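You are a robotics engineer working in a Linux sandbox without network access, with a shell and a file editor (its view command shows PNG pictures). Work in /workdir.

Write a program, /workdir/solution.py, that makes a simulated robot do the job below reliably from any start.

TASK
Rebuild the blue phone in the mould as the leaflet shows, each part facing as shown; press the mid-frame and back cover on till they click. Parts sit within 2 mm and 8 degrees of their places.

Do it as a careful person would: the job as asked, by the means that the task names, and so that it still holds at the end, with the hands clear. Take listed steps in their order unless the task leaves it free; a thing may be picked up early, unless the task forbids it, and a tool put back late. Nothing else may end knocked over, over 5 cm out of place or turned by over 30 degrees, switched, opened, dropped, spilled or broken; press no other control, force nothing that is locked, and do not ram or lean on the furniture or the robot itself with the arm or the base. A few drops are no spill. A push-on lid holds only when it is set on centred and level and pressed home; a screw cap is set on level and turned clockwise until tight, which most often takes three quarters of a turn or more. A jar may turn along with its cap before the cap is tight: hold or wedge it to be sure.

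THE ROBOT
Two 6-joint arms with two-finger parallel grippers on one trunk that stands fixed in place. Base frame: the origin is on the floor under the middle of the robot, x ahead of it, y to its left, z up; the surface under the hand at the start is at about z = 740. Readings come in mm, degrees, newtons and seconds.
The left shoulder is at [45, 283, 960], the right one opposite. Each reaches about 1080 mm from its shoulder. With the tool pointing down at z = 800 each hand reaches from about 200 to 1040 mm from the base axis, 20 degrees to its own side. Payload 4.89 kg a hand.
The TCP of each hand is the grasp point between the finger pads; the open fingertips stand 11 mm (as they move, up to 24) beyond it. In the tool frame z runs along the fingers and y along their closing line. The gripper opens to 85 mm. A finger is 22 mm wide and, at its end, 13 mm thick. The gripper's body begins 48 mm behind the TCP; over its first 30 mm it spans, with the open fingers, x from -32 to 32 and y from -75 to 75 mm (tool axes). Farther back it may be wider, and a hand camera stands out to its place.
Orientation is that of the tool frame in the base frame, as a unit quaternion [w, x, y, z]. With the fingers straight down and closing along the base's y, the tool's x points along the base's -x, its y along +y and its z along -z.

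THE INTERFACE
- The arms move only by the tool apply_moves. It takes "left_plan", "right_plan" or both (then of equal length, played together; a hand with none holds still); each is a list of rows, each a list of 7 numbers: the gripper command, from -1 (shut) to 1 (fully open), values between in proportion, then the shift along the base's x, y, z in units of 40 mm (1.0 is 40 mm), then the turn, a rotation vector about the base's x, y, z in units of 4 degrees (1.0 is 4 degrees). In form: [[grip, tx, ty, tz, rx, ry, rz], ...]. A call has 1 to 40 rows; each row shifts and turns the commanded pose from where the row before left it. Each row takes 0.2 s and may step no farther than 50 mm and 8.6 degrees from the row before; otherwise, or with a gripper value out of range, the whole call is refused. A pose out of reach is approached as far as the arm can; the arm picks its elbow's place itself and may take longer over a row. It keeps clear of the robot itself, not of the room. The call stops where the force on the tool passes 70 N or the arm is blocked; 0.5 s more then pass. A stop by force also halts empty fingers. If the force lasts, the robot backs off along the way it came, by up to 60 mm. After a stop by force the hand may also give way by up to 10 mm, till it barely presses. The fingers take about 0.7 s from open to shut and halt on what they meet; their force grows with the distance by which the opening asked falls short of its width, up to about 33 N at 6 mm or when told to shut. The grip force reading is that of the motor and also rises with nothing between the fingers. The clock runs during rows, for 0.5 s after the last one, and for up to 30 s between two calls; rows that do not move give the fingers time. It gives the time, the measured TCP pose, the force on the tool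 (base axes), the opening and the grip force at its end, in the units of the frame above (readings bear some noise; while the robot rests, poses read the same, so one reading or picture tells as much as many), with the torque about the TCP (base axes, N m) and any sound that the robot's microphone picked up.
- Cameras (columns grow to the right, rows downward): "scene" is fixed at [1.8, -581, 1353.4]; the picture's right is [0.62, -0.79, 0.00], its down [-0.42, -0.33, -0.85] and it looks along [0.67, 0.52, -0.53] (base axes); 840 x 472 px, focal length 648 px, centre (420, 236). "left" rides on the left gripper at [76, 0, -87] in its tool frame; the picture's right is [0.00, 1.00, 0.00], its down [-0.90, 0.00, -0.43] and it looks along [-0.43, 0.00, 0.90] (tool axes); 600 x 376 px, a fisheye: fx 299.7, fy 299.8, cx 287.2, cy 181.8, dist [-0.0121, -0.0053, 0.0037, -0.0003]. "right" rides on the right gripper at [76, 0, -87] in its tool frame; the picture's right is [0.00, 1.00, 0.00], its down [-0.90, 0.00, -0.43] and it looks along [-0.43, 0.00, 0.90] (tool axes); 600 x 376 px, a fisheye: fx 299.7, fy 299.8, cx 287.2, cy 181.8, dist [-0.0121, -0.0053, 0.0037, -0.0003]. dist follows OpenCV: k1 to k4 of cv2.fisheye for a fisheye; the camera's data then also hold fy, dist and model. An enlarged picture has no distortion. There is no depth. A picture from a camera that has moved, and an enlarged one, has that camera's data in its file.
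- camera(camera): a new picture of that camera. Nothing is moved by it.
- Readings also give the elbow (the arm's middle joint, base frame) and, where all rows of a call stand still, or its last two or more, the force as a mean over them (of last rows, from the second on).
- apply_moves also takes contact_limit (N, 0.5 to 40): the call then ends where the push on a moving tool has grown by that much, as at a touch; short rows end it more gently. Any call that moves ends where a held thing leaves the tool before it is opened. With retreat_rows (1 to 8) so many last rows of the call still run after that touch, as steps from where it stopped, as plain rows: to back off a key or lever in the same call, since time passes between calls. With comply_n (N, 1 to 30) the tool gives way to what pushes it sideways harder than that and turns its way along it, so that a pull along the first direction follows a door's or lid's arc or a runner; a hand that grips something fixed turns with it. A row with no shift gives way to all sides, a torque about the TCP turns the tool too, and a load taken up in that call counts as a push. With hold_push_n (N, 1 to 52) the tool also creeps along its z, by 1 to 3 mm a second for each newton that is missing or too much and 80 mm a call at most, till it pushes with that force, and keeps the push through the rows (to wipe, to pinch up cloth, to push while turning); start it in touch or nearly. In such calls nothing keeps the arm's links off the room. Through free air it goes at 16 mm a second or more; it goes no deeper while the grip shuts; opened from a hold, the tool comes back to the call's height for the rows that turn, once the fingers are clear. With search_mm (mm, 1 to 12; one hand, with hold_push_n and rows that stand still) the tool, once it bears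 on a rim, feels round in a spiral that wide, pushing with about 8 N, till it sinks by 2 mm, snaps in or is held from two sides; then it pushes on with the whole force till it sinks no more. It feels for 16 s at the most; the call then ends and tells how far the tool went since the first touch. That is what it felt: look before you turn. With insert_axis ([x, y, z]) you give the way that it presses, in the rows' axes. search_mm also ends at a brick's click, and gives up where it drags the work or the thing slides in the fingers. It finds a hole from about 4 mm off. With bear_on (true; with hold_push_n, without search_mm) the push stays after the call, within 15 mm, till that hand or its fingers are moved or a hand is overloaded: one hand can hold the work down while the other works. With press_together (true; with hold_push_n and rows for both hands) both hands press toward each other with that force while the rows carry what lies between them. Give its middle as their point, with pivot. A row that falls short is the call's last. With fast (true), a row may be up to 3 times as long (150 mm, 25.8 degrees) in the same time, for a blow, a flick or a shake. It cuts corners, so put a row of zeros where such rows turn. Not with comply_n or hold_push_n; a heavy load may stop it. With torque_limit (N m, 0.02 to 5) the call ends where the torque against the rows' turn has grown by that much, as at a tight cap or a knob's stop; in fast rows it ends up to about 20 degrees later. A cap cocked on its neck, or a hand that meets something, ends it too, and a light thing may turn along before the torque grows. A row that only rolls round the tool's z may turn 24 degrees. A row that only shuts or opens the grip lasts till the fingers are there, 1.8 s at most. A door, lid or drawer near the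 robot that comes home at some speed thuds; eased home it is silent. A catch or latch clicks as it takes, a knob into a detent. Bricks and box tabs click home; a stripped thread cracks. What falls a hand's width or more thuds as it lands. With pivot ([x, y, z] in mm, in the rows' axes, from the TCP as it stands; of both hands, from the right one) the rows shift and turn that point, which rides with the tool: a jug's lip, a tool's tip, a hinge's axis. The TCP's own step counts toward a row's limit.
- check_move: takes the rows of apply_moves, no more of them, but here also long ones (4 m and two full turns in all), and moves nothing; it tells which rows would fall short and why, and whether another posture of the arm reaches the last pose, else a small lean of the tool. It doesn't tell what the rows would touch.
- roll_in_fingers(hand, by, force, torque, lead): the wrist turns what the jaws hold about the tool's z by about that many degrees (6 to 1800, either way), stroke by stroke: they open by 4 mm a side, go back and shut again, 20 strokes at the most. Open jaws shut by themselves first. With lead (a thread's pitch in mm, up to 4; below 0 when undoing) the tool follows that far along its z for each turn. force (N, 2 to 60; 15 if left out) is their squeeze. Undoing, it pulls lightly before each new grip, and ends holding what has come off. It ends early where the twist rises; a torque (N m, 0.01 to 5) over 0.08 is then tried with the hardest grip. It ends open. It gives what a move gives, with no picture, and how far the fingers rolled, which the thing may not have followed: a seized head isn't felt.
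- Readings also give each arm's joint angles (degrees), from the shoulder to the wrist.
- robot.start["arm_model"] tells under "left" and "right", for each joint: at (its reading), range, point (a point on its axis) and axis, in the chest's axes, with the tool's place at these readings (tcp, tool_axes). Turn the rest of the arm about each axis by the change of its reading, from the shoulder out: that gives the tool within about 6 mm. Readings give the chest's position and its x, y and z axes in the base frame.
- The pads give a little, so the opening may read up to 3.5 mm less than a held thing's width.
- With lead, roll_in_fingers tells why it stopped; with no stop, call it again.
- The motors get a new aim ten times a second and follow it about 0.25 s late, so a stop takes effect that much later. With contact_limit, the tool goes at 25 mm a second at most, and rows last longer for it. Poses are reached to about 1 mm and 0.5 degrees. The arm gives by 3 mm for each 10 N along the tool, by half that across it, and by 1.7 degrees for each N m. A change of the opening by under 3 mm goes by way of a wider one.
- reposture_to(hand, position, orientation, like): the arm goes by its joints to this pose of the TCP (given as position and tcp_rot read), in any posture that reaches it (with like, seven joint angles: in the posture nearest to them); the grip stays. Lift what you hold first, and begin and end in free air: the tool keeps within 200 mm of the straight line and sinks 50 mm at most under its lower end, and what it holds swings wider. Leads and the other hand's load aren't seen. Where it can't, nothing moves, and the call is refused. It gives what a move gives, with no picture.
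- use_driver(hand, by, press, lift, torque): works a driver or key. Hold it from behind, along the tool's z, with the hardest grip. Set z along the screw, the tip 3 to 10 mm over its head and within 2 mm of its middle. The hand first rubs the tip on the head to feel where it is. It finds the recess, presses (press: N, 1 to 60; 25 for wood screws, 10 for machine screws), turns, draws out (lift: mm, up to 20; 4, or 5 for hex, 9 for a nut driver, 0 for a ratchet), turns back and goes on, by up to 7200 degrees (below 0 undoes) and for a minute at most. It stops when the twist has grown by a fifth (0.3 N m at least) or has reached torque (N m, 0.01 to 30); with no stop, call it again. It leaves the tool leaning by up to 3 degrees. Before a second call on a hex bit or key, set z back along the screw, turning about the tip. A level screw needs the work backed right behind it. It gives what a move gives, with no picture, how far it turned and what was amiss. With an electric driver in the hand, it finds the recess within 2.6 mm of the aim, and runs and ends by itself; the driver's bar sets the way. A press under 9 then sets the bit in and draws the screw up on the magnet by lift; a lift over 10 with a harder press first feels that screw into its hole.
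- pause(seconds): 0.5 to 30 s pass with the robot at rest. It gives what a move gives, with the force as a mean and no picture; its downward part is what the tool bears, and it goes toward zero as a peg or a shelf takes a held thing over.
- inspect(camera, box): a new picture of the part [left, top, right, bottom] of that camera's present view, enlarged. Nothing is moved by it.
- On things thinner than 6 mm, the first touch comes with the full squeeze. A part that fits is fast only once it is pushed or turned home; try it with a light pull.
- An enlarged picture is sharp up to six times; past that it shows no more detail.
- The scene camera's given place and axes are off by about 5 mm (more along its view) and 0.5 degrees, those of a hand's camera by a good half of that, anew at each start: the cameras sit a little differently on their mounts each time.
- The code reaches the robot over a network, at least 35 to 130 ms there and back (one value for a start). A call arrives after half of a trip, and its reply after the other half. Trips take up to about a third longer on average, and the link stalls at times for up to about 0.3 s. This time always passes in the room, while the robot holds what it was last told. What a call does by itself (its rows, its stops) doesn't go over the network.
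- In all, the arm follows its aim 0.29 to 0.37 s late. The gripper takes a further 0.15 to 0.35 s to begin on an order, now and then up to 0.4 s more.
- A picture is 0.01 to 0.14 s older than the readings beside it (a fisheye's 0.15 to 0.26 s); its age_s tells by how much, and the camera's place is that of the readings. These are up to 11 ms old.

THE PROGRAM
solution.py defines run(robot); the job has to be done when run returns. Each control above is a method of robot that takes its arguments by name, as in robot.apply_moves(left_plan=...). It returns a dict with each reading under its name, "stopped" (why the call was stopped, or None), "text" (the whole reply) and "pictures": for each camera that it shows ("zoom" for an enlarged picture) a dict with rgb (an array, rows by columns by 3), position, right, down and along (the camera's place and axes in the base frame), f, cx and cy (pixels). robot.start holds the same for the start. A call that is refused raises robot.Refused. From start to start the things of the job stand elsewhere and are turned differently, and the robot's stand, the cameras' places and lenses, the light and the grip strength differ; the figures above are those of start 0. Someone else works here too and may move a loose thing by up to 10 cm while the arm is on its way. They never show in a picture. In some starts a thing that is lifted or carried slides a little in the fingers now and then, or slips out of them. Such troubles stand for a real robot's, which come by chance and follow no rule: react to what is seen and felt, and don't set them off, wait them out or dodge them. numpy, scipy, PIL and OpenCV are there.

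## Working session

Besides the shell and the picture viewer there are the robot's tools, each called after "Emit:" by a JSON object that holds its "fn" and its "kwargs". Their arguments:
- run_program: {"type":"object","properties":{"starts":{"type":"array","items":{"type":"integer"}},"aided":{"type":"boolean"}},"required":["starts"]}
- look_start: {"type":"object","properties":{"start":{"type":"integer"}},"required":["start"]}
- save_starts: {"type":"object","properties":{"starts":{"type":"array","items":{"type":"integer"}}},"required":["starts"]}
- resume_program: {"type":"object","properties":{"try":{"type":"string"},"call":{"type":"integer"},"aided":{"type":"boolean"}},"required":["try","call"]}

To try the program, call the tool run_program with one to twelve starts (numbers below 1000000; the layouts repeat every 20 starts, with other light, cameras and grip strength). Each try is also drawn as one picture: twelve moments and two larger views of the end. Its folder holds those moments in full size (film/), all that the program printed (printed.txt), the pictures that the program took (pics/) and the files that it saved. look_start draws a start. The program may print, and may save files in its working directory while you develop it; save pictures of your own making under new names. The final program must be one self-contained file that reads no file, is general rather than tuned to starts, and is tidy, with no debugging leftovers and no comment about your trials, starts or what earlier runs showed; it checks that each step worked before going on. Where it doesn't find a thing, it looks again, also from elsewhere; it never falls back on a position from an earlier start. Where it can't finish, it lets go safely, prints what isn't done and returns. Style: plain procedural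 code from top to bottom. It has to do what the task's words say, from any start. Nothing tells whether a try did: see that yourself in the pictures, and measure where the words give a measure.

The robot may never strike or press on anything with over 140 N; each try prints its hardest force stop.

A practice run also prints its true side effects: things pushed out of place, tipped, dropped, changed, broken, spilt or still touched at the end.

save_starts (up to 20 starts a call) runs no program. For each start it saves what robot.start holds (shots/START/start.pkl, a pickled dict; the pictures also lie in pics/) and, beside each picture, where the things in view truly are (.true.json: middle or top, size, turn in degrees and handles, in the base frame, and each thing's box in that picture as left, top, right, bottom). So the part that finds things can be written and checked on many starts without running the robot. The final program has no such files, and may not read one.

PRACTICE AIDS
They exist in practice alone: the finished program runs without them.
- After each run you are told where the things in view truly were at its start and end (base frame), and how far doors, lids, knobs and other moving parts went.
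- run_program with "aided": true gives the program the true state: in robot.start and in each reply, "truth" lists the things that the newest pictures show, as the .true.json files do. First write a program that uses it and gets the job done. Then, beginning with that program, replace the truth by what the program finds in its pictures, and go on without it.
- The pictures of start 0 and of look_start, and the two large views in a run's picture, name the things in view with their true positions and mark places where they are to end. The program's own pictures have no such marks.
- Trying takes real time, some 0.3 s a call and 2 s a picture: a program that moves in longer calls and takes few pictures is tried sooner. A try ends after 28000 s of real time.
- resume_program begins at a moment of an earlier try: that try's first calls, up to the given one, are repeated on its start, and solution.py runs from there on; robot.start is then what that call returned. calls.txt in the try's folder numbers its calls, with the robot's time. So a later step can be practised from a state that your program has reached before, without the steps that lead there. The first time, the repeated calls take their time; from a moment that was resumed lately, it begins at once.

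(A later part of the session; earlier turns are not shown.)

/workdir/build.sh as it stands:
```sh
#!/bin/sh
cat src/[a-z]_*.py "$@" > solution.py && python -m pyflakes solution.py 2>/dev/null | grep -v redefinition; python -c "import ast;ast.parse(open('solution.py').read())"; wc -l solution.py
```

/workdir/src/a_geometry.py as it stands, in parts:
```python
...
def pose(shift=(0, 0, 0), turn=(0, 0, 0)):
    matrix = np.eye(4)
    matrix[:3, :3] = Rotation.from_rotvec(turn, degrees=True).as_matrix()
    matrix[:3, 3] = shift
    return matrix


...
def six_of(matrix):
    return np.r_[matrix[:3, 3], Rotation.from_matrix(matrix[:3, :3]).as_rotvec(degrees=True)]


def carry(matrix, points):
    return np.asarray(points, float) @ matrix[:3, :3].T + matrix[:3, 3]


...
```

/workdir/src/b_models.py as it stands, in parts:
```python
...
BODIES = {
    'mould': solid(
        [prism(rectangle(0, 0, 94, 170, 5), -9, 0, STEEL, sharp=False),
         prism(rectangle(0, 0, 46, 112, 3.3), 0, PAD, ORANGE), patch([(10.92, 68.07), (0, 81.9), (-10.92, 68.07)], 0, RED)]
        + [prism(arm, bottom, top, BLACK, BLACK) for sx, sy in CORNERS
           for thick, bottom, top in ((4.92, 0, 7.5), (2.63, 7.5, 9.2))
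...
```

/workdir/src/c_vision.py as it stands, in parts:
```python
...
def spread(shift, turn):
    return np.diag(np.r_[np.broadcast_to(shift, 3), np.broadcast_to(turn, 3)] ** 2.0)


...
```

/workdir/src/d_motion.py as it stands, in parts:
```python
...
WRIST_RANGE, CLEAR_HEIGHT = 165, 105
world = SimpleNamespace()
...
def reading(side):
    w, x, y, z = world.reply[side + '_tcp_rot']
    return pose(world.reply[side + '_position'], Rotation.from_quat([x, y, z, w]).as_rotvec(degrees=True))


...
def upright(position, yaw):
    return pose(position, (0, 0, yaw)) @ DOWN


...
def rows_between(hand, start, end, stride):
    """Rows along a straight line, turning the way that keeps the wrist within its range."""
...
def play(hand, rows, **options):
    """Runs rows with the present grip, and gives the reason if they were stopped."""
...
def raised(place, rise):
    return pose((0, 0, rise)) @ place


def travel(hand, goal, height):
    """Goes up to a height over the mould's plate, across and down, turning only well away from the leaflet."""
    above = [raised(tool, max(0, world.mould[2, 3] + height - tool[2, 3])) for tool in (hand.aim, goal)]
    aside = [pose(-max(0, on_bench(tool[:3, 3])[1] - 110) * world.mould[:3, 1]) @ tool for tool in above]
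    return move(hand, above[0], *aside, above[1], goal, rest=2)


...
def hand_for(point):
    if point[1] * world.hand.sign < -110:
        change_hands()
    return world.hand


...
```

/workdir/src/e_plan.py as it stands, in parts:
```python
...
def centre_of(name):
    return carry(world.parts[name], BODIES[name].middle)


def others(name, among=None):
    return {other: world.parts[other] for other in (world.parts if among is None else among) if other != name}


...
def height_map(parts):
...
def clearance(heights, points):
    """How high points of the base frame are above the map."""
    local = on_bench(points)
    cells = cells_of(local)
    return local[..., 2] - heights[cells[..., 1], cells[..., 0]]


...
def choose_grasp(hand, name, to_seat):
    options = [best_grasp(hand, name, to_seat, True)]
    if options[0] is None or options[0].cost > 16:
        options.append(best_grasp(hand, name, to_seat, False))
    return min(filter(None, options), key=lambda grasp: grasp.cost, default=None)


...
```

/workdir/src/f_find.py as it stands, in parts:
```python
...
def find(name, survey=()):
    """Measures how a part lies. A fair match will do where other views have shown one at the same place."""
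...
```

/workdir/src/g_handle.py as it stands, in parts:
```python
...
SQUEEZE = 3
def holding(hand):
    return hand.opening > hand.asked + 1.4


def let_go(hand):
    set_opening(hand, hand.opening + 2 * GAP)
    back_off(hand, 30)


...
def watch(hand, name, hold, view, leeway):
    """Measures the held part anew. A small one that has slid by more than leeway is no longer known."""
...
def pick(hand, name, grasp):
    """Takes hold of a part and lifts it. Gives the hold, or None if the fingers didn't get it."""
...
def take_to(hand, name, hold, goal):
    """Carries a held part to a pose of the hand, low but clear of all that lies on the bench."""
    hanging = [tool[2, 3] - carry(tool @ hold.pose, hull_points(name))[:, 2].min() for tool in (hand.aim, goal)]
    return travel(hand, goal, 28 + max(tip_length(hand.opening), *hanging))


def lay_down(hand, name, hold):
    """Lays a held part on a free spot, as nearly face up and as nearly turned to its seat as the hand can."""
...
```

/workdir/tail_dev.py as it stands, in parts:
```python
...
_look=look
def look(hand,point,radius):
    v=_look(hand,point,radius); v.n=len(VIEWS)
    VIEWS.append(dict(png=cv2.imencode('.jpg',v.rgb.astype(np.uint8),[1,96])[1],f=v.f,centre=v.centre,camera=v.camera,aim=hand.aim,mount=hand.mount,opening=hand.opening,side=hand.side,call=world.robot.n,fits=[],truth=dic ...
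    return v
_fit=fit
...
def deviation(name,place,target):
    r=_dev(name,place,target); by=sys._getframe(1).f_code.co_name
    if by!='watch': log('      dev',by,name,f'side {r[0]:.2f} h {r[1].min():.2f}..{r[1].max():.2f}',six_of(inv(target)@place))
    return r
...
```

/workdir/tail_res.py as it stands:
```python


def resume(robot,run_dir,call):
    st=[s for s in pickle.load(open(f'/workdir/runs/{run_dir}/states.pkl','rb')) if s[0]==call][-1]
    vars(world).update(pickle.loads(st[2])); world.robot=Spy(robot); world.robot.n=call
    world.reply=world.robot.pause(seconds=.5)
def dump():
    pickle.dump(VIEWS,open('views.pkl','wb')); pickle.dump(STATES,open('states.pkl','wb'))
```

View /workdir/v/a.png

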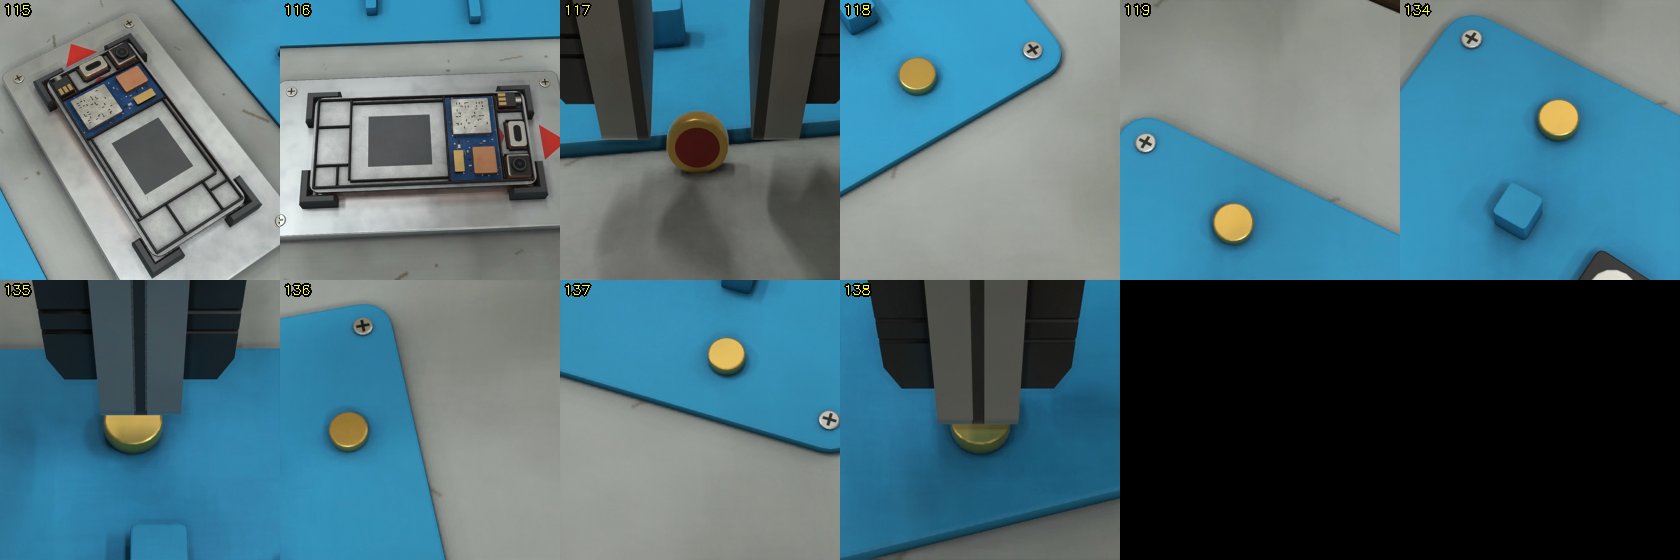

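```bash
cd /workdir && f(){ cut -c1-230 runs/$1/log.txt | awk -F'[][]' -v a=$2 -v b=$3 '$2>=a && $2<=b' | grep -v "touch short 0.0\|approach True\|bring_to_seat v\|dev \|misplaced v" | sed 's/the force on the tool changed by as much as was asked; the commanded pose now//; s/; the commanded pose is now the measured one//'; }; f 018_start4 436 486 | grep -v "watch v"; echo; f 018_start19 356 404| grep -v "recog\|stop touch"; echo;  f 018_start19 452 497| grep -v "recog\|stop touch"
```

```text
[437] pick speaker (np.True_, array([ 7.63, -0.25, -0.  , -0.15,  0.21, 90.34])) 11.6400000000001 14.8 14.7
[438]    stop travel take_to stopped in row 11 (right hand): the held thing left the tool [-0.2, 0.1, -0.4]
[438] bring_to_seat speaker False True False height 19.8
[444]   recognise v 169 speaker s0.22 c0.23 [509.31  24.24 763.55] yaw -98.8 tilt 59.6 ([623.0, -134.0, 750.0], 90.0, 52)
[444]   recognise v 169 speaker s0.55 c-0.03 [509.21  25.05 758.23] yaw 176.2 tilt 112.0 ([623.0, -134.0, 750.0], 90.0, 52)
[446] sightings speaker 180 [[588.0, -31.0, 761.0], [475.0, 21.0, 763.0], [477.0, -24.0, 760.0]]
[450]   recognise v 172 speaker s0.21 c0.41 [596.57 -31.24 749.68] yaw 150.5 tilt 63.9 ([623.0, -134.0, 750.0], 90.0, 52)
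[450]   recognise v 172 speaker s0.50 c0.57 [596.62 -30.32 745.19] yaw 144.7 tilt 112.7 ([623.0, -134.0, 750.0], 90.0, 52)
[454]   recognise v 174 speaker s0.33 c0.30 [484.71  14.11 772.06] yaw -4.4 tilt 61.7 ([623.0, -134.0, 750.0], 90.0, 52)
[454]   recognise v 174 speaker s0.46 c0.32 [480.21  24.35 742.17] yaw 148.4 tilt 111.5 ([623.0, -134.0, 750.0], 90.0, 52)
[458]   recognise v 176 speaker s0.18 c0.15 [490.58 -25.71 778.44] yaw 85.3 tilt 47.2 ([623.0, -134.0, 750.0], 90.0, 52)
[458]   recognise v 176 speaker s0.66 c0.43 [482.65 -35.79 745.55] yaw -178.0 tilt 76.5 ([623.0, -134.0, 750.0], 90.0, 52)
[476] sightings speaker 180 [[623.0, -134.0, 746.0], [697.0, 321.0, 759.0], [712.0, 321.0, 762.0]]
[480]   recognise v 186 speaker s0.74 c0.78 [ 622.76 -133.34  747.6 ] yaw -89.3 tilt 52.8 ([623.0, -134.0, 750.0], 90.0, 52)
[480] find speaker [ 622.76 -133.34  747.6 ] yaw -89.3 tilt 52.8 ([623.0, -134.0, 750.0], 90.0, 52) cpu 185
[480] ==== move_part speaker True clock 898.8
[480] choose_grasp right speaker ('width 14.6 pitch -30.0 slide -1.7 rise 8.0 bite 3.3 length 14.5 grounded 0.0 cramp 0.2 leaflet 0.0 flush 0.0 cost 15.0', 'INDIRECT', 'wrist -15 lean 23')
[483]     hover v 188 speaker s0.74 c0.71 [ 0.31 -2.8  -0.1  -0.94  0.05 -0.69] ([623.0, -134.0, 750.0], 90.0, 52)

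[357]     hover v 134 battery s0.91 c0.71 [-0.81  0.14 -0.29  0.08  0.15 -0.19] ([631.0, 171.0, 749.0], -179.0, 17)
[361]     watch v 135 battery s0.85 c0.73 [-0.48 -0.1   0.36  0.37  0.29  0.32] 
[363]     watch v 136 battery s0.87 c0.70 [-0.03 -0.01  0.01 -0.05  0.08  0.02] 
[363] pick battery (True, array([   3.56,    0.08,   -0.74,    0.65,   -0.53, -179.67])) 46.450000000000045 50.2 10.1
[365]     watch v 137 battery s0.82 c0.67 [-0.04 -0.   -0.04  0.   -0.08 -0.03] 
[367]     watch v 138 battery s0.52 c0.54 [ 2.25  0.03 -0.2  -2.65 10.03  1.98] 
[369]     watch v 139 battery s0.46 c0.42 [ 1.63 -0.18  0.89 -3.02  7.66  1.7 ] 
[370] bring_to_seat battery False True True height 27.9
[372] touch short 12.1
[372] lay_down battery [-131.96   90.31   25.2 ] True
[378] find battery [579.74 128.39 745.13] yaw -93.0 tilt 0.0 ([580.0, 128.0, 745.0], -93.0, 0) cpu 143
[378] ==== move_part battery True clock 752.1
[378] choose_grasp left battery ('width 43.7 pitch 0.0 slide 0.0 rise 0.5 bite 3.7 length 19.9 grounded 0.0 cramp 0.0 leaflet 0.0 flush 0.0 cost 2.6', 'direct', 'wrist 14 lean 0')
[381]     hover v 142 battery s0.89 c0.75 [ 0.22 -1.03 -0.22 -0.21  0.29  0.02] ([580.0, 128.0, 745.0], -93.0, 0)
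[385]     watch v 143 battery s0.87 c0.70 [ 0.08 -0.47 -0.34 -0.1  -0.25  0.06] 
[387]     watch v 144 battery s0.88 c0.66 [-0.    0.06 -0.05 -0.04 -0.16 -0.09] 
[387] pick battery (True, array([ -0.58,  -0.16,  -0.97,  -0.4 ,  -0.19, -90.01])) 40.650000000000006 43.8 10.0
[388]    stop travel take_to stopped in row 5 (left hand): the held thing left the tool [-0.8, -0.2, 0.0]
[388] bring_to_seat battery False True False height 19.3
[394] find battery [557.67 100.05 745.13] yaw -94.5 tilt 0.0 ([559.0, 101.0, 745.0], -94.0, 0) cpu 145
[394] ==== move_part battery True clock 778.5
[394] choose_grasp left battery ('width 43.7 pitch 0.0 slide 0.0 rise 0.5 bite 3.7 length 19.9 grounded 0.0 cramp 0.0 leaflet 0.0 flush 0.0 cost 2.6', 'direct', 'wrist 16 lean 0')
[397]     hover v 147 battery s0.78 c0.64 [-0.07 -0.91 -0.05 -0.25  0.07 -0.13] ([559.0, 101.0, 745.0], -94.0, 0)
[401]     watch v 148 battery s0.73 c0.57 [ 0.07 -0.47  0.31 -0.02  0.06 -0.12] 
[402]    stop pick g stopped in row 4 (left hand): the held thing left the tool [0.4, 0.1, 0.8]
[403]     watch v 149 battery s0.25 c-0.23 [ 2.    0.94 -0.43 -1.92 -3.78  0.9 ] 
[403] pick battery (np.False_, array([ -0.65,  -0.16,   0.28,   0.06,   0.06, -90.15])) 40.65000000000002 41.2 0.1

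[453] HEARD snap
[453] touch short 3.8
[454] press True
[454] ==== move_part back cover True clock 878.1
[455] choose_grasp right back cover ('width 58.4 pitch 0.0 slide 21.3 rise 2.2 bite 6.2 length 19.0 grounded 0.0 cramp 0.0 leaflet 0.0 flush 0.0 cost 7.9', 'direct', 'wrist -65 lean 3')
[458]     hover v 168 back cover s0.82 c0.40 [ 1.68 -1.11  0.86 -0.31 -0.24  0.15] ([399.0, -159.0, 747.0], -132.0, 2)
[462]     watch v 169 back cover s0.73 c0.33 [ 0.25 -0.02  0.38  0.28 -0.39 -0.31] 
[463]    stop pick g stopped in row 4 (right hand): the held thing left the tool [-0.5, -0.5, -0.1]
[464]     watch v 170 back cover s0.09 c0.01 [-1.69  1.36  1.92 -1.68 -4.72 -3.09] 
[464] pick back cover (np.False_, array([ 21.56,  -0.25,  -1.35,  -0.09,  -0.5 , -90.29])) 55.40000000000006 55.6 0.0
[470] find back cover [ 399.05 -160.49  749.08] yaw -131.6 tilt 2.9 ([399.0, -159.0, 747.0], -132.0, 2) cpu 152
[470] ==== move_part back cover True clock 905.9
[470] choose_grasp right back cover ('width 58.4 pitch 0.0 slide 0.0 rise 5.2 bite 3.2 length 18.0 grounded 1.0 cramp 0.0 leaflet 0.0 flush 0.0 cost 5.1', 'direct', 'wrist -62 lean 3')
[473]     hover v 173 back cover s0.80 c0.46 [-1.21 -1.89 -1.57 -1.1  -0.25 -0.22] ([399.0, -159.0, 747.0], -132.0, 2)
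[475] touch short 2.4
[477]     watch v 174 back cover s0.78 c0.38 [ 0.33 -0.44 -2.37 -1.02 -0.53 -0.47] 
[478]    stop pick g stopped in row 3 (right hand): the held thing left the tool [0.3, 0.0, 0.9]
[479]     watch v 175 back cover s0.35 c0.21 [ 0.25  0.06 -6.11  4.64  0.7  -1.3 ] 
[479] pick back cover (np.False_, array([ -0.48,  -0.31,  -6.85,  -1.22,   0.38, -90.46])) 55.40000000000009 55.4 0.1
[485] find back cover [ 398.21 -161.68  748.13] yaw -131.7 tilt 2.3 ([399.0, -159.0, 747.0], -132.0, 2) cpu 154
[485] ==== move_part back cover True clock 931.6
[485] choose_grasp right back cover ('width 58.4 pitch 0.0 slide 15.2 rise 5.2 bite 3.2 length 19.0 grounded 0.0 cramp 0.2 leaflet 0.0 flush 0.0 cost 6.8', 'direct', 'wrist -64 lean 2')
[488]     hover v 178 back cover s0.64 c0.35 [-2.03 -0.58 -0.32 -1.03  0.17 -0.13] ([399.0, -159.0, 747.0], -132.0, 2)
[492]     watch v 179 back cover s0.71 c0.36 [ 0.42 -2.64  0.91 -1.29 -2.62  0.12] 
[494]     watch v 180 back cover s0.78 c0.33 [ 0.02 -0.02  0.07 -0.07  0.11  0.03] 
[494] pick back cover (True, array([ 12.57,  -0.4 ,  -4.42,  -3.06,  -0.9 , -89.82])) 55.40000000000006 59.5 12.3
[495]    stop travel take_to stopped in row 10 (right hand): the held thing left the tool [0.1, 0.0, -0.5]
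[495] bring_to_seat back cover False True False height 12.2
```

```bash
cd /workdir && cat > x1.py <<'E'


def run(robot):
    resume(robot,'018_start6',125)
    hand=world.hand; hand.asked=56
    base=upright(carry(world.mould,(0,0,45)),-90)
    travel(hand,base,CLEAR_HEIGHT)
    out=[]
    def meas(tag):
        f=_fit([_look(hand,world.mould[:3,3],77)],'mould',world.mould,spread(2,.3),4)
        true=world.mould@inv(f.pose)@hand.aim
        print(tag,'cmd',(cmd[:3,3]-base[:3,3]).round(2),'seen-cmd',(true[:3,3]-cmd[:3,3]).round(2),'read-cmd',(reading(hand.side)[:3,3]-cmd[:3,3]).round(2),'rot',six_of(true@inv(cmd))[3:].round(2),'J',world.reply[hand.side+'_joint angles'])
    cmd=hand.aim=base
    meas('0')
    for step in [.4]*6+[-.4]*7+[.4]*3:
        cmd=pose((step,0,0))@cmd; play(hand,rows_between(hand,hand.aim,cmd,3)+[[0]*6]*2); hand.aim=cmd; meas('flat')
    for step in [0]*3+[.4]*4+[-.4]*5:
        cmd=pose((step,0,0))@cmd; up=raised(cmd,3); play(hand,rows_between(hand,hand.aim,up,3)+rows_between(hand,up,cmd,3)+[[0]*6]*2,contact_limit=3); hand.aim=cmd; meas('hop ')
    for step in [0]*2+[.4]*3+[-.4]*4:
        cmd=pose((step,0,0))@cmd; up=pose((3,3,6))@cmd; play(hand,rows_between(hand,hand.aim,up,4)+rows_between(hand,up,cmd,4)+[[0]*6]*2,contact_limit=3); hand.aim=cmd; meas('diag')
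E
./build.sh tail_dev.py tail_res.py x1.py
```

```text
1495 solution.py
```

Emit:
{"fn": "resume_program", "kwargs": {"try": "018_start6", "call": 125}}

```text
start 6: the program ran to its end; ended at 398 s after 77 calls; force stops 0; side effects: none; picture: runs/019_start6/film.png
truly, at the start (base frame, mm): pocketed screen frame middle [698.0, -17.0, 748.0], turned -177.0 degrees; blue logic board middle [580.0, -76.0, 744.0], turned -24.0 degrees; headphone jack module middle [463.0, -293.0, 742.0], turned 47.0 degrees; silver earpiece module middle [591.0, -196.0, 745.0], turned 81.0 degrees; square rear camera middle [679.0, -213.0, 746.0], turned -116.0 degrees; black and white loudspeaker middle [458.0, -57.0, 742.0], turned 5.0 degrees; green port board middle [690.0, -308.0, 742.0], turned -29.0 degrees; round vibration motor middle [592.0, -141.0, 745.0], turned 52.0 degrees; yellow-banded battery middle [712.0, 87.0, 752.0], turned 74.0 degrees; small mid-frame middle [482.0, 214.0, 749.0], turned 10.0 degrees; blue back cover middle [481.0, 102.0, 750.0], turned -93.0 degrees; label middle [471.0, -440.0, 815.0], turned -90.0 degrees; label feeder middle [511.0, -440.0, 777.0], turned -90.0 degrees; mailer left inner wall middle [445.0, -568.0, 741.0], turned to 0.0 degrees (shut 90.0, open 0.0); mailer left wall top middle [445.0, -600.0, 741.0], turned to 0.0 degrees (shut 90.0, open 0.0); mailer left outer wall middle [445.0, -632.0, 741.0], turned to -0.0 degrees (shut 90.0, open 0.0)
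truly, at the end (base frame, mm): pocketed screen frame middle [725.0, -33.0, 744.0], turned 160.0 degrees; blue logic board middle [580.0, -76.0, 744.0], turned -24.0 degrees; headphone jack module middle [463.0, -293.0, 742.0], turned 47.0 degrees; silver earpiece module middle [591.0, -196.0, 745.0], turned 81.0 degrees; square rear camera middle [679.0, -213.0, 746.0], turned -116.0 degrees; black and white loudspeaker middle [458.0, -57.0, 742.0], turned 5.0 degrees; green port board middle [690.0, -308.0, 742.0], turned -29.0 degrees; round vibration motor middle [592.0, -141.0, 745.0], turned 52.0 degrees; yellow-banded battery middle [712.0, 87.0, 752.0], turned 74.0 degrees; small mid-frame middle [482.0, 214.0, 749.0], turned 10.0 degrees; blue back cover middle [481.0, 102.0, 750.0], turned -93.0 degrees; leaflet middle [862.0, -69.0, 873.0], turned -92.0 degrees; label middle [471.0, -440.0, 815.0], turned -90.0 degrees; mailer left wall top middle [445.0, -600.0, 741.0], turned to 0.0 degrees (shut 90.0, open 0.0); mailer left inner wall middle [445.0, -568.0, 741.0], turned to 0.0 degrees (shut 90.0, open 0.0); mailer left outer wall middle [445.0, -632.0, 741.0], turned to -0.0 degrees (shut 90.0, open 0.0)
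truly, parts that move: mailer left inner wall turns from 90 (shut) to 0 (open) degrees: 0 at the start, 0 to 0 on the way, 0 at the end; mailer left wall top turns from 90 (shut) to 0 (open) degrees: 0 at the start, 0 to 0 on the way, 0 at the end; mailer left outer wall turns from 90 (shut) to 0 (open) degrees: -0 at the start, -0 to -0 on the way, -0 at the end; mailer left back ear turns from 90 (shut) to 0 (open) degrees: 0 at the start, 0 to 0 on the way, 0 at the end
 [ 0.38  1.41 -0.24] read-cmd [ 0.08  0.65 -0.1 ] rot [-0.03 -0.04  0.44] J [26.7, 38.7, 0.0, 92.1, 131.0, 89.8, -62.9]
hop  cmd [2. 0. 0.] seen-cmd [ 0.92  1.15 -0.23] read-cmd [ 1.08  1.15 -0.4 ] rot [-0.04 -0.04  0.44] J [26.7, 38.8, 0.0, 91.9, 130.9, 89.8, -62.9]
hop  cmd [2.4 0.  0. ] seen-cmd [ 0.16  0.13 -0.16] read-cmd [ 0.38  1.75 -0.4 ] rot [-0.03 -0.03  0.45] J [26.8, 38.9, 0.0, 91.8, 130.8, 89.8, -62.8]
hop  cmd [2. 0. 0.] seen-cmd [ 1.41 -0.21  0.83] read-cmd [ 0.98 -0.65  0.3 ] rot [-0.03 -0.03  0.45] J [26.8, 38.9, 0.0, 91.6, 130.6, 89.8, -62.8]
hop  cmd [1.6 0.  0. ] seen-cmd [2.14 0.7  0.06] read-cmd [ 2.68  1.95 -0.9 ] rot [-0.04 -0.04  0.45] J [26.7, 38.9, 0.0, 91.7, 130.8, 89.8, -62.9]
hop  cmd [1.2 0.  0. ] seen-cmd [ 1.53  1.02 -0.43] read-cmd [ 1.18 -0.45 -0.5 ] rot [-0.04 -0.03  0.44] J [26.7, 38.8, 0.0, 91.9, 130.9, 89.8, -62.9]
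hop  cmd [0.8 0.  0. ] seen-cmd [0.64 0.34 0.4 ] read-cmd [ 1.78  0.45 -1.2 ] rot [-0.05 -0.04  0.45] J [26.8, 38.7, 0.0, 92.0, 130.9, 89.8, -62.8]
hop  cmd [0.4 0.  0. ] seen-cmd [0.08 0.61 0.46] read-cmd [-0.62  1.05  1.  ] rot [-0.04 -0.04  0.46] J [26.8, 38.6, 0.0, 92.2, 130.9, 89.8, -62.8]
diag cmd [0.4 0.  0. ] seen-cmd [ 0.35  1.04 -0.24] read-cmd [ 1.08  2.45 -0.8 ] rot [-0.04 -0.03  0.44] J [26.8, 38.7, 0.0, 92.2, 131.0, 89.8, -62.8]
diag cmd [0.4 0.  0. ] seen-cmd [ 0.79 -0.25 -0.16] read-cmd [0.78 0.15 0.2 ] rot [-0.04 -0.05  0.45] J [26.9, 38.8, 0.0, 92.0, 130.9, 89.8, -62.7]
diag cmd [0.8 0.  0. ] seen-cmd [ 1.46 -0.34  0.88] read-cmd [ 0.58 -0.35  1.2 ] rot [-0.03 -0.04  0.46] J [26.8, 38.8, 0.0, 91.8, 130.7, 89.8, -62.8]
diag cmd [1.2 0.  0. ] seen-cmd [1.36 0.8  0.74] read-cmd [0.28 0.85 1.2 ] rot [-0.04 -0.05  0.46] J [26.7, 38.7, 0.0, 91.9, 130.8, 89.8, -62.9]
diag cmd [1.6 0.  0. ] seen-cmd [ 0.94  0.14 -0.32] read-cmd [1.18 1.25 0.  ] rot [-0.02 -0.02  0.44] J [26.8, 38.9, 0.0, 91.8, 130.8, 89.8, -62.8]
diag cmd [1.2 0.  0. ] seen-cmd [ 1.48  0.22 -0.02] read-cmd [1.78 1.35 0.3 ] rot [-0.03 -0.04  0.45] J [26.8, 38.8, 0.0, 91.8, 130.8, 89.8, -62.8]
diag cmd [0.8 0.  0. ] seen-cmd [1.25 0.63 0.37] read-cmd [ 1.98  1.25 -0.6 ] rot [-0.03 -0.05  0.46] J [26.8, 38.7, 0.0, 92.0, 130.8, 89.8, -62.8]
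diag cmd [0.4 0.  0. ] seen-cmd [ 2.   -0.6  -0.54] read-cmd [ 1.98 -0.45 -0.7 ] rot [-0.03 -0.05  0.46] J [26.8, 38.9, 0.0, 91.8, 130.8, 89.8, -62.7]
diag cmd [0. 0. 0.] seen-cmd [ 1.83  0.15 -0.39] read-cmd [ 2.38 -0.25 -0.6 ] rot [-0.04 -0.03  0.44] J [26.8, 38.8, 0.0, 92.0, 130.9, 89.8, -62.8]
```

```bash
cd /workdir && cut -c1-140 runs/019_start6/printed.txt | head -24; grep -n "def tip\|positioning\|noise" -r exp*.py | head; sed -n 1,12p runs/019_start6/calls.txt | cut -c1-300
```

```text
0 cmd [0. 0. 0.] seen-cmd [0.7  0.85 1.35] read-cmd [0.88 1.55 1.4 ] rot [-0.04 -0.05  0.44] J [26.8, 38.5, 0.0, 92.2, 130.9, 89.8, -62.8]
flat cmd [0.4 0.  0. ] seen-cmd [0.3  0.89 1.35] read-cmd [0.48 1.65 1.4 ] rot [-0.03 -0.04  0.45] J [26.8, 38.5, 0.0, 92.2, 130.8, 89.8, -6
flat cmd [0.8 0.  0. ] seen-cmd [-0.11  0.9   0.37] read-cmd [ 0.88  2.25 -0.1 ] rot [-0.05 -0.04  0.46] J [26.8, 38.6, 0.0, 92.2, 130.9, 89
flat cmd [1.2 0.  0. ] seen-cmd [-0.49  0.89  0.41] read-cmd [ 0.48  2.25 -0.1 ] rot [-0.05 -0.04  0.46] J [26.8, 38.6, 0.0, 92.2, 130.9, 89
flat cmd [1.6 0.  0. ] seen-cmd [0.07 0.6  0.36] read-cmd [-0.02  1.15  0.8 ] rot [-0.03 -0.03  0.45] J [26.8, 38.7, 0.0, 92.0, 130.9, 89.8,
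flat cmd [2. 0. 0.] seen-cmd [0.66 0.29 0.39] read-cmd [0.98 0.75 0.1 ] rot [-0.03 -0.03  0.44] J [26.8, 38.8, 0.0, 91.8, 130.8, 89.8, -62.8
flat cmd [2.4 0.  0. ] seen-cmd [0.25 0.28 0.43] read-cmd [0.58 0.75 0.2 ] rot [-0.04 -0.03  0.44] J [26.8, 38.8, 0.0, 91.8, 130.8, 89.8, -6
flat cmd [2. 0. 0.] seen-cmd [ 0.66  0.27 -0.59] read-cmd [ 1.28  1.35 -0.2 ] rot [-0.03 -0.03  0.45] J [26.8, 38.9, 0.0, 91.9, 130.9, 89.8,
flat cmd [1.6 0.  0. ] seen-cmd [ 1.08  0.27 -0.58] read-cmd [ 1.68  1.35 -0.1 ] rot [-0.03 -0.03  0.44] J [26.8, 38.9, 0.0, 91.9, 130.9, 89
flat cmd [1.2 0.  0. ] seen-cmd [ 0.55  0.55 -0.5 ] read-cmd [ 0.28  1.05 -1.6 ] rot [-0.05 -0.02  0.45] J [26.8, 38.8, 0.0, 92.0, 131.0, 89
flat cmd [0.8 0.  0. ] seen-cmd [ 0.89  0.56 -0.54] read-cmd [ 0.68  1.05 -1.6 ] rot [-0.04 -0.06  0.47] J [26.8, 38.8, 0.0, 92.0, 131.0, 89
flat cmd [0.4 0.  0. ] seen-cmd [ 1.33  0.55 -0.53] read-cmd [ 1.08  1.05 -1.6 ] rot [-0.04 -0.03  0.45] J [26.8, 38.8, 0.0, 92.0, 131.0, 89
flat cmd [0. 0. 0.] seen-cmd [ 1.45 -0.41  0.5 ] read-cmd [0.98 1.75 0.1 ] rot [-0.04 -0.04  0.46] J [26.9, 38.7, 0.0, 91.9, 130.8, 89.8, -6
flat cmd [-0.4  0.   0. ] seen-cmd [ 0.89 -0.13 -0.46] read-cmd [0.18 0.35 0.4 ] rot [-0.04 -0.03  0.44] J [26.9, 38.7, 0.0, 92.1, 131.0, 89
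flat cmd [0. 0. 0.] seen-cmd [-0.15  1.13  0.55] read-cmd [-1.12  2.55  0.2 ] rot [-0.03 -0.04  0.46] J [26.8, 38.5, 0.0, 92.4, 131.0, 89.8,
flat cmd [0.4 0.  0. ] seen-cmd [-0.56  1.13  0.57] read-cmd [-1.52  2.55  0.2 ] rot [-0.02 -0.04  0.45] J [26.8, 38.5, 0.0, 92.4, 131.0, 89
flat cmd [0.8 0.  0. ] seen-cmd [ 0.98  0.46 -0.35] read-cmd [ 1.68 -0.45 -1.1 ] rot [-0.04 -0.03  0.46] J [26.8, 38.8, 0.0, 92.0, 130.9, 89
hop  cmd [0.8 0.  0. ] seen-cmd [ 1.92  0.1  -0.25] read-cmd [ 2.28  0.05 -0.6 ] rot [-0.03 -0.04  0.45] J [26.8, 38.9, 0.0, 91.8, 130.8, 89
hop  cmd [0.8 0.  0. ] seen-cmd [0.94 0.44 0.81] read-cmd [-0.22  0.15  0.8 ] rot [-0.05 -0.03  0.45] J [26.8, 38.7, 0.0, 92.0, 130.8, 89.8,
hop  cmd [0.8 0.  0. ] seen-cmd [-0.04  0.69  0.64] read-cmd [-1.12  0.85  0.1 ] rot [-0.03 -0.04  0.45] J [26.8, 38.6, 0.0, 92.2, 130.9, 89
hop  cmd [1.2 0.  0. ] seen-cmd [ 0.52  0.45 -0.38] read-cmd [ 0.88  0.55 -1.  ] rot [-0.06 -0.03  0.45] J [26.8, 38.8, 0.0, 92.0, 130.9, 89
hop  cmd [1.6 0.  0. ] seen-cmd [ 0.38  1.41 -0.24] read-cmd [ 0.08  0.65 -0.1 ] rot [-0.03 -0.04  0.44] J [26.7, 38.7, 0.0, 92.1, 131.0, 89
hop  cmd [2. 0. 0.] seen-cmd [ 0.92  1.15 -0.23] read-cmd [ 1.08  1.15 -0.4 ] rot [-0.04 -0.04  0.44] J [26.7, 38.8, 0.0, 91.9, 130.9, 89.8,
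hop  cmd [2.4 0.  0. ] seen-cmd [ 0.16  0.13 -0.16] read-cmd [ 0.38  1.75 -0.4 ] rot [-0.03 -0.03  0.45] J [26.8, 38.9, 0.0, 91.8, 130.8, 89
1 2.1 s apply_moves
2 4.0 s apply_moves
3 4.2 s inspect
4 10.1 s apply_moves
5 10.2 s inspect
6 14.0 s apply_moves
7 14.1 s inspect
8 17.9 s apply_moves
9 18.1 s inspect
10 21.9 s apply_moves
11 22.0 s inspect
12 26.3 s apply_moves
```

```bash
cd /workdir && cat > x1.py <<'E'


def run(robot):
    resume(robot,'018_start6',125)
    hand=world.hand; hand.asked=56
    base=upright(carry(world.mould,(0,0,45)),-90)
    travel(hand,base,CLEAR_HEIGHT)
    f=open('exp.txt','w')
    def meas(tag):
        r=_fit([_look(hand,world.mould[:3,3],77)],'mould',world.mould,spread(2,.6),4)
        true=world.mould@inv(r.pose)@hand.aim
        print(tag,'cmd',(cmd[:3,3]-base[:3,3]).round(2),six_of(cmd@inv(base))[3:].round(2),'seen',(true[:3,3]-base[:3,3]).round(2),six_of(true@inv(base))[3:].round(2),'read',(reading(hand.side)[:3,3]-base[:3,3]).round(1),file=f,flush=True)
    cmd=hand.aim=base
    Z=[[0]*6]
    for k in range(4): play(hand,Z*3); meas('rest')
    for step in [.3]*5+[-.3]*6:
        cmd=cmd@pose(turn=(step,0,0)); play(hand,rows_between(hand,hand.aim,cmd,3)+Z*2); hand.aim=cmd; meas('turn')
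    for k in range(10):
        up=raised(cmd,3); play(hand,rows_between(hand,cmd,up,3)+rows_between(hand,up,cmd,3)+Z*2,contact_limit=3); meas('hop3')
    for k in range(10):
        up=raised(cmd,3); play(hand,rows_between(hand,cmd,up,.5)+rows_between(hand,up,cmd,.5)+Z*2); meas('slow')
    for k in range(10):
        up=pose((5,5,8))@cmd; play(hand,rows_between(hand,cmd,up,6)+rows_between(hand,up,cmd,6)+Z*2); meas('diag')
    for step in [.2]*14+[-.2]*14:
        cmd=pose((step,0,0))@cmd; play(hand,rows_between(hand,hand.aim,cmd,3)+Z*1); hand.aim=cmd; meas('creep')
E
./build.sh tail_dev.py tail_res.py x1.py
```

```text
1500 solution.py
```

Emit:
{"fn": "resume_program", "kwargs": {"try": "018_start6", "call": 125}}

```text
start 6: the program ran to its end; ended at 468 s after 148 calls; force stops 0; side effects: none; picture: runs/020_start6/film.png
truly, at the start (base frame, mm): pocketed screen frame middle [698.0, -17.0, 748.0], turned -177.0 degrees; blue logic board middle [580.0, -76.0, 744.0], turned -24.0 degrees; headphone jack module middle [463.0, -293.0, 742.0], turned 47.0 degrees; silver earpiece module middle [591.0, -196.0, 745.0], turned 81.0 degrees; square rear camera middle [679.0, -213.0, 746.0], turned -116.0 degrees; black and white loudspeaker middle [458.0, -57.0, 742.0], turned 5.0 degrees; green port board middle [690.0, -308.0, 742.0], turned -29.0 degrees; round vibration motor middle [592.0, -141.0, 745.0], turned 52.0 degrees; yellow-banded battery middle [712.0, 87.0, 752.0], turned 74.0 degrees; small mid-frame middle [482.0, 214.0, 749.0], turned 10.0 degrees; blue back cover middle [481.0, 102.0, 750.0], turned -93.0 degrees; label middle [471.0, -440.0, 815.0], turned -90.0 degrees; label feeder middle [511.0, -440.0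, 777.0], turned -90.0 degrees; mailer left inner wall middle [445.0, -568.0, 741.0], turned to 0.0 degrees (shut 90.0, open 0.0); mailer left wall top middle [445.0, -600.0, 741.0], turned to 0.0 degrees (shut 90.0, open 0.0); mailer left outer wall middle [445.0, -632.0, 741.0], turned to -0.0 degrees (shut 90.0, open 0.0)
truly, at the end (base frame, mm): pocketed screen frame middle [725.0, -33.0, 744.0], turned 160.0 degrees; blue logic board middle [580.0, -76.0, 744.0], turned -24.0 degrees; headphone jack module middle [463.0, -293.0, 742.0], turned 47.0 degrees; silver earpiece module middle [591.0, -196.0, 745.0], turned 81.0 degrees; square rear camera middle [679.0, -213.0, 746.0], turned -116.0 degrees; black and white loudspeaker middle [458.0, -57.0, 742.0], turned 5.0 degrees; green port board middle [690.0, -308.0, 742.0], turned -29.0 degrees; round vibration motor middle [592.0, -141.0, 745.0], turned 52.0 degrees; yellow-banded battery middle [712.0, 87.0, 752.0], turned 74.0 degrees; small mid-frame middle [482.0, 214.0, 749.0], turned 10.0 degrees; blue back cover middle [481.0, 102.0, 750.0], turned -93.0 degrees; leaflet middle [862.0, -69.0, 873.0], turned -92.0 degrees; label middle [471.0, -440.0, 815.0], turned -90.0 degrees; mailer left wall top middle [445.0, -600.0, 741.0], turned to 0.0 degrees (shut 90.0, open 0.0); mailer left inner wall middle [445.0, -568.0, 741.0], turned to 0.0 degrees (shut 90.0, open 0.0); mailer left outer wall middle [445.0, -632.0, 741.0], turned to -0.0 degrees (shut 90.0, open 0.0)
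truly, parts that move: mailer left inner wall turns from 90 (shut) to 0 (open) degrees: 0 at the start, 0 to 0 on the way, 0 at the end; mailer left wall top turns from 90 (shut) to 0 (open) degrees: 0 at the start, 0 to 0 on the way, 0 at the end; mailer left outer wall turns from 90 (shut) to 0 (open) degrees: -0 at the start, -0 to -0 on the way, -0 at the end
```

```bash
cd /workdir && cat runs/020_start6/exp.txt | sed 's/  */ /g'
```

```text
rest cmd [0. 0. 0.] [0. 0. 0.] seen [0.79 0.88 1.63] [-0.1 -0.08 0.57] read [1.4 1.5 2. ]
rest cmd [0. 0. 0.] [0. 0. 0.] seen [0.81 0.9 1.64] [-0.1 -0.08 0.57] read [1.4 1.5 2. ]
rest cmd [0. 0. 0.] [0. 0. 0.] seen [0.81 0.9 1.64] [-0.09 -0.07 0.57] read [1.4 1.5 2. ]
rest cmd [0. 0. 0.] [0. 0. 0.] seen [0.81 0.9 1.63] [-0.09 -0.08 0.57] read [1.4 1.5 2. ]
turn cmd [0. 0. 0.] [-0. 0.3 -0. ] seen [0.84 0.9 1.64] [-0.09 -0.05 0.57] read [1.4 1.5 2. ]
turn cmd [0. 0. 0.] [-0. 0.6 -0. ] seen [0.89 0.88 0.64] [0.05 0.39 0.58] read [1.7 1.5 0.8]
turn cmd [0. 0. 0.] [-0. 0.9 -0. ] seen [0.92 0.9 0.65] [0.06 0.41 0.58] read [1.7 1.4 0.8]
turn cmd [0. 0. 0.] [-0. 1.2 -0. ] seen [ 0.59 -0.1 0.48] [0.2 0.9 0.57] read [ 1. -0.5 -0.6]
turn cmd [0. 0. 0.] [-0. 1.5 -0. ] seen [ 0.67 -0.11 -0.51] [0.37 1.36 0.58] read [ 0.1 0.1 -0.9]
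turn cmd [0. 0. 0.] [-0. 1.2 -0. ] seen [ 0.53 -0.1 -0.44] [0.21 0.86 0.59] read [-0.1 0.2 -0.8]
turn cmd [0. 0. 0.] [-0. 0.9 -0. ] seen [ 1.48 -0.37 -0.48] [0.22 0.87 0.58] read [ 1.3 -1. -0.3]
turn cmd [0. 0. 0.] [-0. 0.6 -0. ] seen [ 1.47 -0.34 0.55] [0.05 0.4 0.58] read [1.1 2.2 0. ]
turn cmd [0. 0. 0.] [-0. 0.3 -0. ] seen [ 0.47 -0.03 -0.47] [0.05 0.36 0.59] read [-0.5 0.4 -0.6]
turn cmd [0. 0. 0.] [0. 0. 0.] seen [-0.55 0.29 0.55] [-0.11 -0.09 0.58] read [-0. 1.4 0.7]
turn cmd [0. 0. 0.] [ 0. -0.3 0. ] seen [-0.47 0.76 0.52] [ 0.2 -0.69 0.58] read [-0. 1.8 0.7]
hop3 cmd [0. 0. 0.] [ 0. -0.3 0. ] seen [0.76 0.35 0.89] [ 0.2 -0.68 0.57] read [1.3 1.6 0.8]
hop3 cmd [0. 0. 0.] [ 0. -0.3 0. ] seen [ 1.67 -0.06 -0.04] [ 0.19 -0.71 0.58] read [ 2.1 1. -1.6]
hop3 cmd [0. 0. 0.] [ 0. -0.3 0. ] seen [0.85 0.29 0.9 ] [ 0.21 -0.67 0.57] read [ 1.9 -0.1 -0.6]
hop3 cmd [0. 0. 0.] [ 0. -0.3 0. ] seen [-0.13 0.58 0.74] [ 0.2 -0.69 0.58] read [-0. 1.6 0.7]
hop3 cmd [0. 0. 0.] [ 0. -0.3 0. ] seen [ 0.69 -0.83 0.53] [ 0.23 -0.69 0.58] read [ 1.1 -0.1 -0.2]
hop3 cmd [0. 0. 0.] [ 0. -0.3 0. ] seen [0.01 0.73 1.01] [ 0.2 -0.7 0.59] read [-0.2 1.2 0.7]
hop3 cmd [0. 0. 0.] [ 0. -0.3 0. ] seen [ 0.08 0.71 -0.04] [ 0.19 -0.69 0.59] read [ 0.6 0.8 -0.2]
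hop3 cmd [0. 0. 0.] [ 0. -0.3 0. ] seen [ 0.07 0.7 -0.01] [ 0.19 -0.71 0.6 ] read [ 0.6 0.8 -0.2]
hop3 cmd [0. 0. 0.] [ 0. -0.3 0. ] seen [0.12 0.69 0.21] [ 0.22 -0.68 0.59] read [0.6 0.8 0. ]
hop3 cmd [0. 0. 0.] [ 0. -0.3 0. ] seen [1.22 0.3 0.28] [ 0.18 -0.69 0.59] read [1.2 1.6 1.1]
slow cmd [0. 0. 0.] [ 0. -0.3 0. ] seen [ 1.17 0.24 -0.5 ] [ 0.22 -0.71 0.59] read [ 1.1 0.5 -1. ]
slow cmd [0. 0. 0.] [ 0. -0.3 0. ] seen [-0.06 0.76 -0.81] [ 0.21 -0.71 0.58] read [ 0.2 0.7 -0.3]
slow cmd [0. 0. 0.] [ 0. -0.3 0. ] seen [ 0.7 1.57 -0.36] [ 0.2 -0.7 0.57] read [ 0.1 1.8 -1.2]
slow cmd [0. 0. 0.] [ 0. -0.3 0. ] seen [ 0.79 0.43 -0.38] [ 0.2 -0.71 0.59] read [0.2 1.1 0.3]
slow cmd [0. 0. 0.] [ 0. -0.3 0. ] seen [ 0.68 0.4 -0.09] [ 0.18 -0.68 0.58] read [0.1 1.1 0.5]
slow cmd [0. 0. 0.] [ 0. -0.3 0. ] seen [1.09 1.08 0.19] [ 0.21 -0.68 0.57] read [ 2.3 2.2 -1.1]
slow cmd [0. 0. 0.] [ 0. -0.3 0. ] seen [ 0.65 0.17 -0.38] [ 0.18 -0.69 0.58] read [ 0.8 0.6 -0.2]
slow cmd [0. 0. 0.] [ 0. -0.3 0. ] seen [ 0.61 1.14 -0.38] [ 0.22 -0.69 0.57] read [ 0.8 2.1 -0.4]
slow cmd [0. 0. 0.] [ 0. -0.3 0. ] seen [0.69 0.84 1. ] [ 0.21 -0.67 0.58] read [0.5 2.5 0.8]
slow cmd [0. 0. 0.] [ 0. -0.3 0. ] seen [ 0.76 0.86 -0.13] [ 0.22 -0.67 0.57] read [0.1 0.8 0.9]
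diag cmd [0. 0. 0.] [ 0. -0.3 0. ] seen [ 2.13 -0.26 -0.96] [ 0.18 -0.66 0.56] read [ 3. 0.3 -0.3]
diag cmd [0. 0. 0.] [ 0. -0.3 0. ] seen [ 2.27 0.32 -0.64] [ 0.16 -0.67 0.58] read [3.2 0.8 0. ]
diag cmd [0. 0. 0.] [ 0. -0.3 0. ] seen [ 1.4 1.3 -0.45] [ 0.19 -0.68 0.57] read [1.1 2.3 0. ]
diag cmd [0. 0. 0.] [ 0. -0.3 0. ] seen [ 1.03 -0.5 0.57] [ 0.2 -0.7 0.59] read [ 2. -1.1 -0.6]
diag cmd [0. 0. 0.] [ 0. -0.3 0. ] seen [0.4 0.41 1.03] [ 0.2 -0.67 0.57] read [1. 1.8 0. ]
diag cmd [0. 0. 0.] [ 0. -0.3 0. ] seen [0.14 0.32 0.95] [ 0.21 -0.68 0.57] read [0.7 1.7 0. ]
diag cmd [0. 0. 0.] [ 0. -0.3 0. ] seen [0.66 1.87 0.87] [ 0.19 -0.66 0.57] read [-0.2 1.3 -0.1]
diag cmd [0. 0. 0.] [ 0. -0.3 0. ] seen [-0.93 0.85 0.75] [ 0.2 -0.69 0.58] read [-0.8 1.3 0.9]
diag cmd [0. 0. 0.] [ 0. -0.3 0. ] seen [0.38 0.28 0.89] [ 0.21 -0.68 0.56] read [-0.9 1.3 1.8]
diag cmd [0. 0. 0.] [ 0. -0.3 0. ] seen [ 0.21 -0.25 -1.09] [ 0.23 -0.69 0.57] read [ 1.1 -0.1 -2.3]
creep cmd [0.2 0. 0. ] [ 0. -0.3 0. ] seen [ 0.22 -0.18 -1.09] [ 0.22 -0.71 0.59] read [ 1.2 -0. -2.3]
creep cmd [0.4 0. 0. ] [ 0. -0.3 0. ] seen [ 0.22 -0.18 -1.09] [ 0.21 -0.71 0.59] read [ 1.2 -0. -2.3]
creep cmd [0.6 0. 0. ] [ 0. -0.3 0. ] seen [ 1.56 0.49 -0.05] [ 0.21 -0.67 0.58] read [ 1.9 1.7 -0.4]
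creep cmd [0.8 0. 0. ] [ 0. -0.3 0. ] seen [ 0.19 -0.19 -1.04] [ 0.21 -0.7 0.58] read [-0. 0.2 -1.6]
creep cmd [1. 0. 0.] [ 0. -0.3 0. ] seen [ 1.21 -0.44 -1.02] [ 0.16 -0.68 0.58] read [ 1.3 0.3 -2.4]
creep cmd [1.2 0. 0. ] [ 0. -0.3 0. ] seen [ 1.5 0.5 -0.98] [ 0.21 -0.7 0.59] read [ 2.1 0.8 -1.7]
creep cmd [1.4 0. 0. ] [ 0. -0.3 0. ] seen [ 1.51 0.49 -1.03] [ 0.22 -0.68 0.58] read [ 2.1 0.8 -1.7]
creep cmd [1.6 0. 0. ] [ 0. -0.3 0. ] seen [ 1.52 0.49 -1.03] [ 0.22 -0.67 0.58] read [ 2.1 0.8 -1.7]
creep cmd [1.8 0. 0. ] [ 0. -0.3 0. ] seen [ 1.5 0.49 -1.04] [ 0.21 -0.68 0.58] read [ 2.1 0.8 -1.7]
creep cmd [2. 0. 0.] [ 0. -0.3 0. ] seen [ 2.47 0.23 -1.05] [ 0.21 -0.67 0.58] read [ 2.8 0.7 -1.7]
creep cmd [2.2 0. 0. ] [ 0. -0.3 0. ] seen [ 3.39 -0.08 -1.05] [ 0.21 -0.7 0.58] read [ 3.6 -0. -1.7]
creep cmd [2.4 0. 0. ] [ 0. -0.3 0. ] seen [ 3.7 0.86 -0.97] [ 0.2 -0.71 0.58] read [ 3.2 1.7 -1.7]
creep cmd [2.6 0. 0. ] [ 0. -0.3 0. ] seen [3.71 0.84 0.06] [ 0.19 -0.72 0.6 ] read [ 4.9 0.9 -1.2]
creep cmd [2.8 0. 0. ] [ 0. -0.3 0. ] seen [3.7 0.84 0.05] [ 0.19 -0.71 0.6 ] read [ 4.9 0.9 -1.2]
creep cmd [2.6 0. 0. ] [ 0. -0.3 0. ] seen [3.7 0.85 0.04] [ 0.2 -0.71 0.59] read [ 4.9 0.9 -1.2]
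creep cmd [2.4 0. 0. ] [ 0. -0.3 0. ] seen [3.71 0.85 0.04] [ 0.19 -0.7 0.59] read [ 4.9 0.9 -1.2]
creep cmd [2.2 0. 0. ] [ 0. -0.3 0. ] seen [2.46 0.22 0.09] [ 0.17 -0.69 0.57] read [1.7 1. 0.6]
creep cmd [2. 0. 0.] [ 0. -0.3 0. ] seen [2.48 0.22 0.05] [ 0.19 -0.68 0.58] read [1.7 1. 0.6]
creep cmd [1.8 0. 0. ] [ 0. -0.3 0. ] seen [2.48 0.22 0.04] [ 0.2 -0.69 0.58] read [1.7 1. 0.6]
creep cmd [1.6 0. 0. ] [ 0. -0.3 0. ] seen [2.48 0.22 0.05] [ 0.21 -0.69 0.58] read [1.7 1. 0.6]
creep cmd [1.4 0. 0. ] [ 0. -0.3 0. ] seen [2.47 0.22 0.05] [ 0.21 -0.7 0.58] read [1.7 1. 0.6]
creep cmd [1.2 0. 0. ] [ 0. -0.3 0. ] seen [2.47 0.22 0.08] [ 0.19 -0.7 0.58] read [1.7 1. 0.6]
creep cmd [1. 0. 0.] [ 0. -0.3 0. ] seen [2.47 0.21 0.08] [ 0.19 -0.7 0.58] read [1.7 1. 0.6]
creep cmd [0.8 0. 0. ] [ 0. -0.3 0. ] seen [ 1.86 1.48 -0.83] [ 0.21 -0.68 0.57] read [ 2.1 1.8 -0.8]
creep cmd [0.6 0. 0. ] [ 0. -0.3 0. ] seen [ 1.84 1.47 -0.91] [ 0.18 -0.69 0.58] read [ 2.1 1.7 -0.9]
creep cmd [0.4 0. 0. ] [ 0. -0.3 0. ] seen [ 0.56 0.78 -0.84] [ 0.23 -0.69 0.57] read [ 0.8 0.7 -0.9]
creep cmd [0.2 0. 0. ] [ 0. -0.3 0. ] seen [ 1.6 0.53 -0.87] [ 0.19 -0.68 0.59] read [ 1.9 0.4 -0.5]
creep cmd [0. 0. 0.] [ 0. -0.3 0. ] seen [ 1.53 0.52 -0.87] [ 0.2 -0.69 0.59] read [ 1.8 0.4 -0.5]
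```

```bash
cd /workdir && cat > x1.py <<'E'


def run(robot):
    global SQUEEZE
    resume(robot,'018_start19',378)
    f=open('exp.txt','w')
    for k in range(20):
        name=('battery','back cover')[k//2%2]; SQUEEZE=(3,8)[k%2]
        find(name) if k in (0,2) else None
        hand=hand_for(centre_of(name)); grasp=choose_grasp(hand,name,False)
        hold=pick(hand,name,grasp); out=[]
        if hold:
            out.append(f'F {world.reply[hand.side+"_finger_force"]} w {hand.opening}')
            start=hand.aim
            for j in range(3):
                if not holding(hand): out.append('LOST'); break
                before=hold.pose
                take_to(hand,name,hold,pose((0,20*hand.sign,0))@start@pose(turn=(0,0,40*(-1)**j)) if j<2 else start)
                watch(hand,name,hold,look(hand,(hand.aim@hold.pose)[:3,3],BODIES[name].radius+8),.6)
                out.append(f'{deviation(name,hold.pose,before)[0]:.1f}/{np.abs(deviation(name,hold.pose,before)[1]).max():.1f}{"" if hold.known else "?"}')
            if holding(hand): lay_down(hand,name,hold)
            place=hand.aim@hold.pose; world.parts[name]=raised(place,-clearance(height_map(others(name)),place[:3,3])); let_go(hand)
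        print(k,name,SQUEEZE,f'bite {grasp.bite:.1f} slide {grasp.slide:.0f}',*out,file=f,flush=True)
        find(name)
    dump()
E
./build.sh tail_dev.py tail_res.py x1.py
```

```text
1500 solution.py
```

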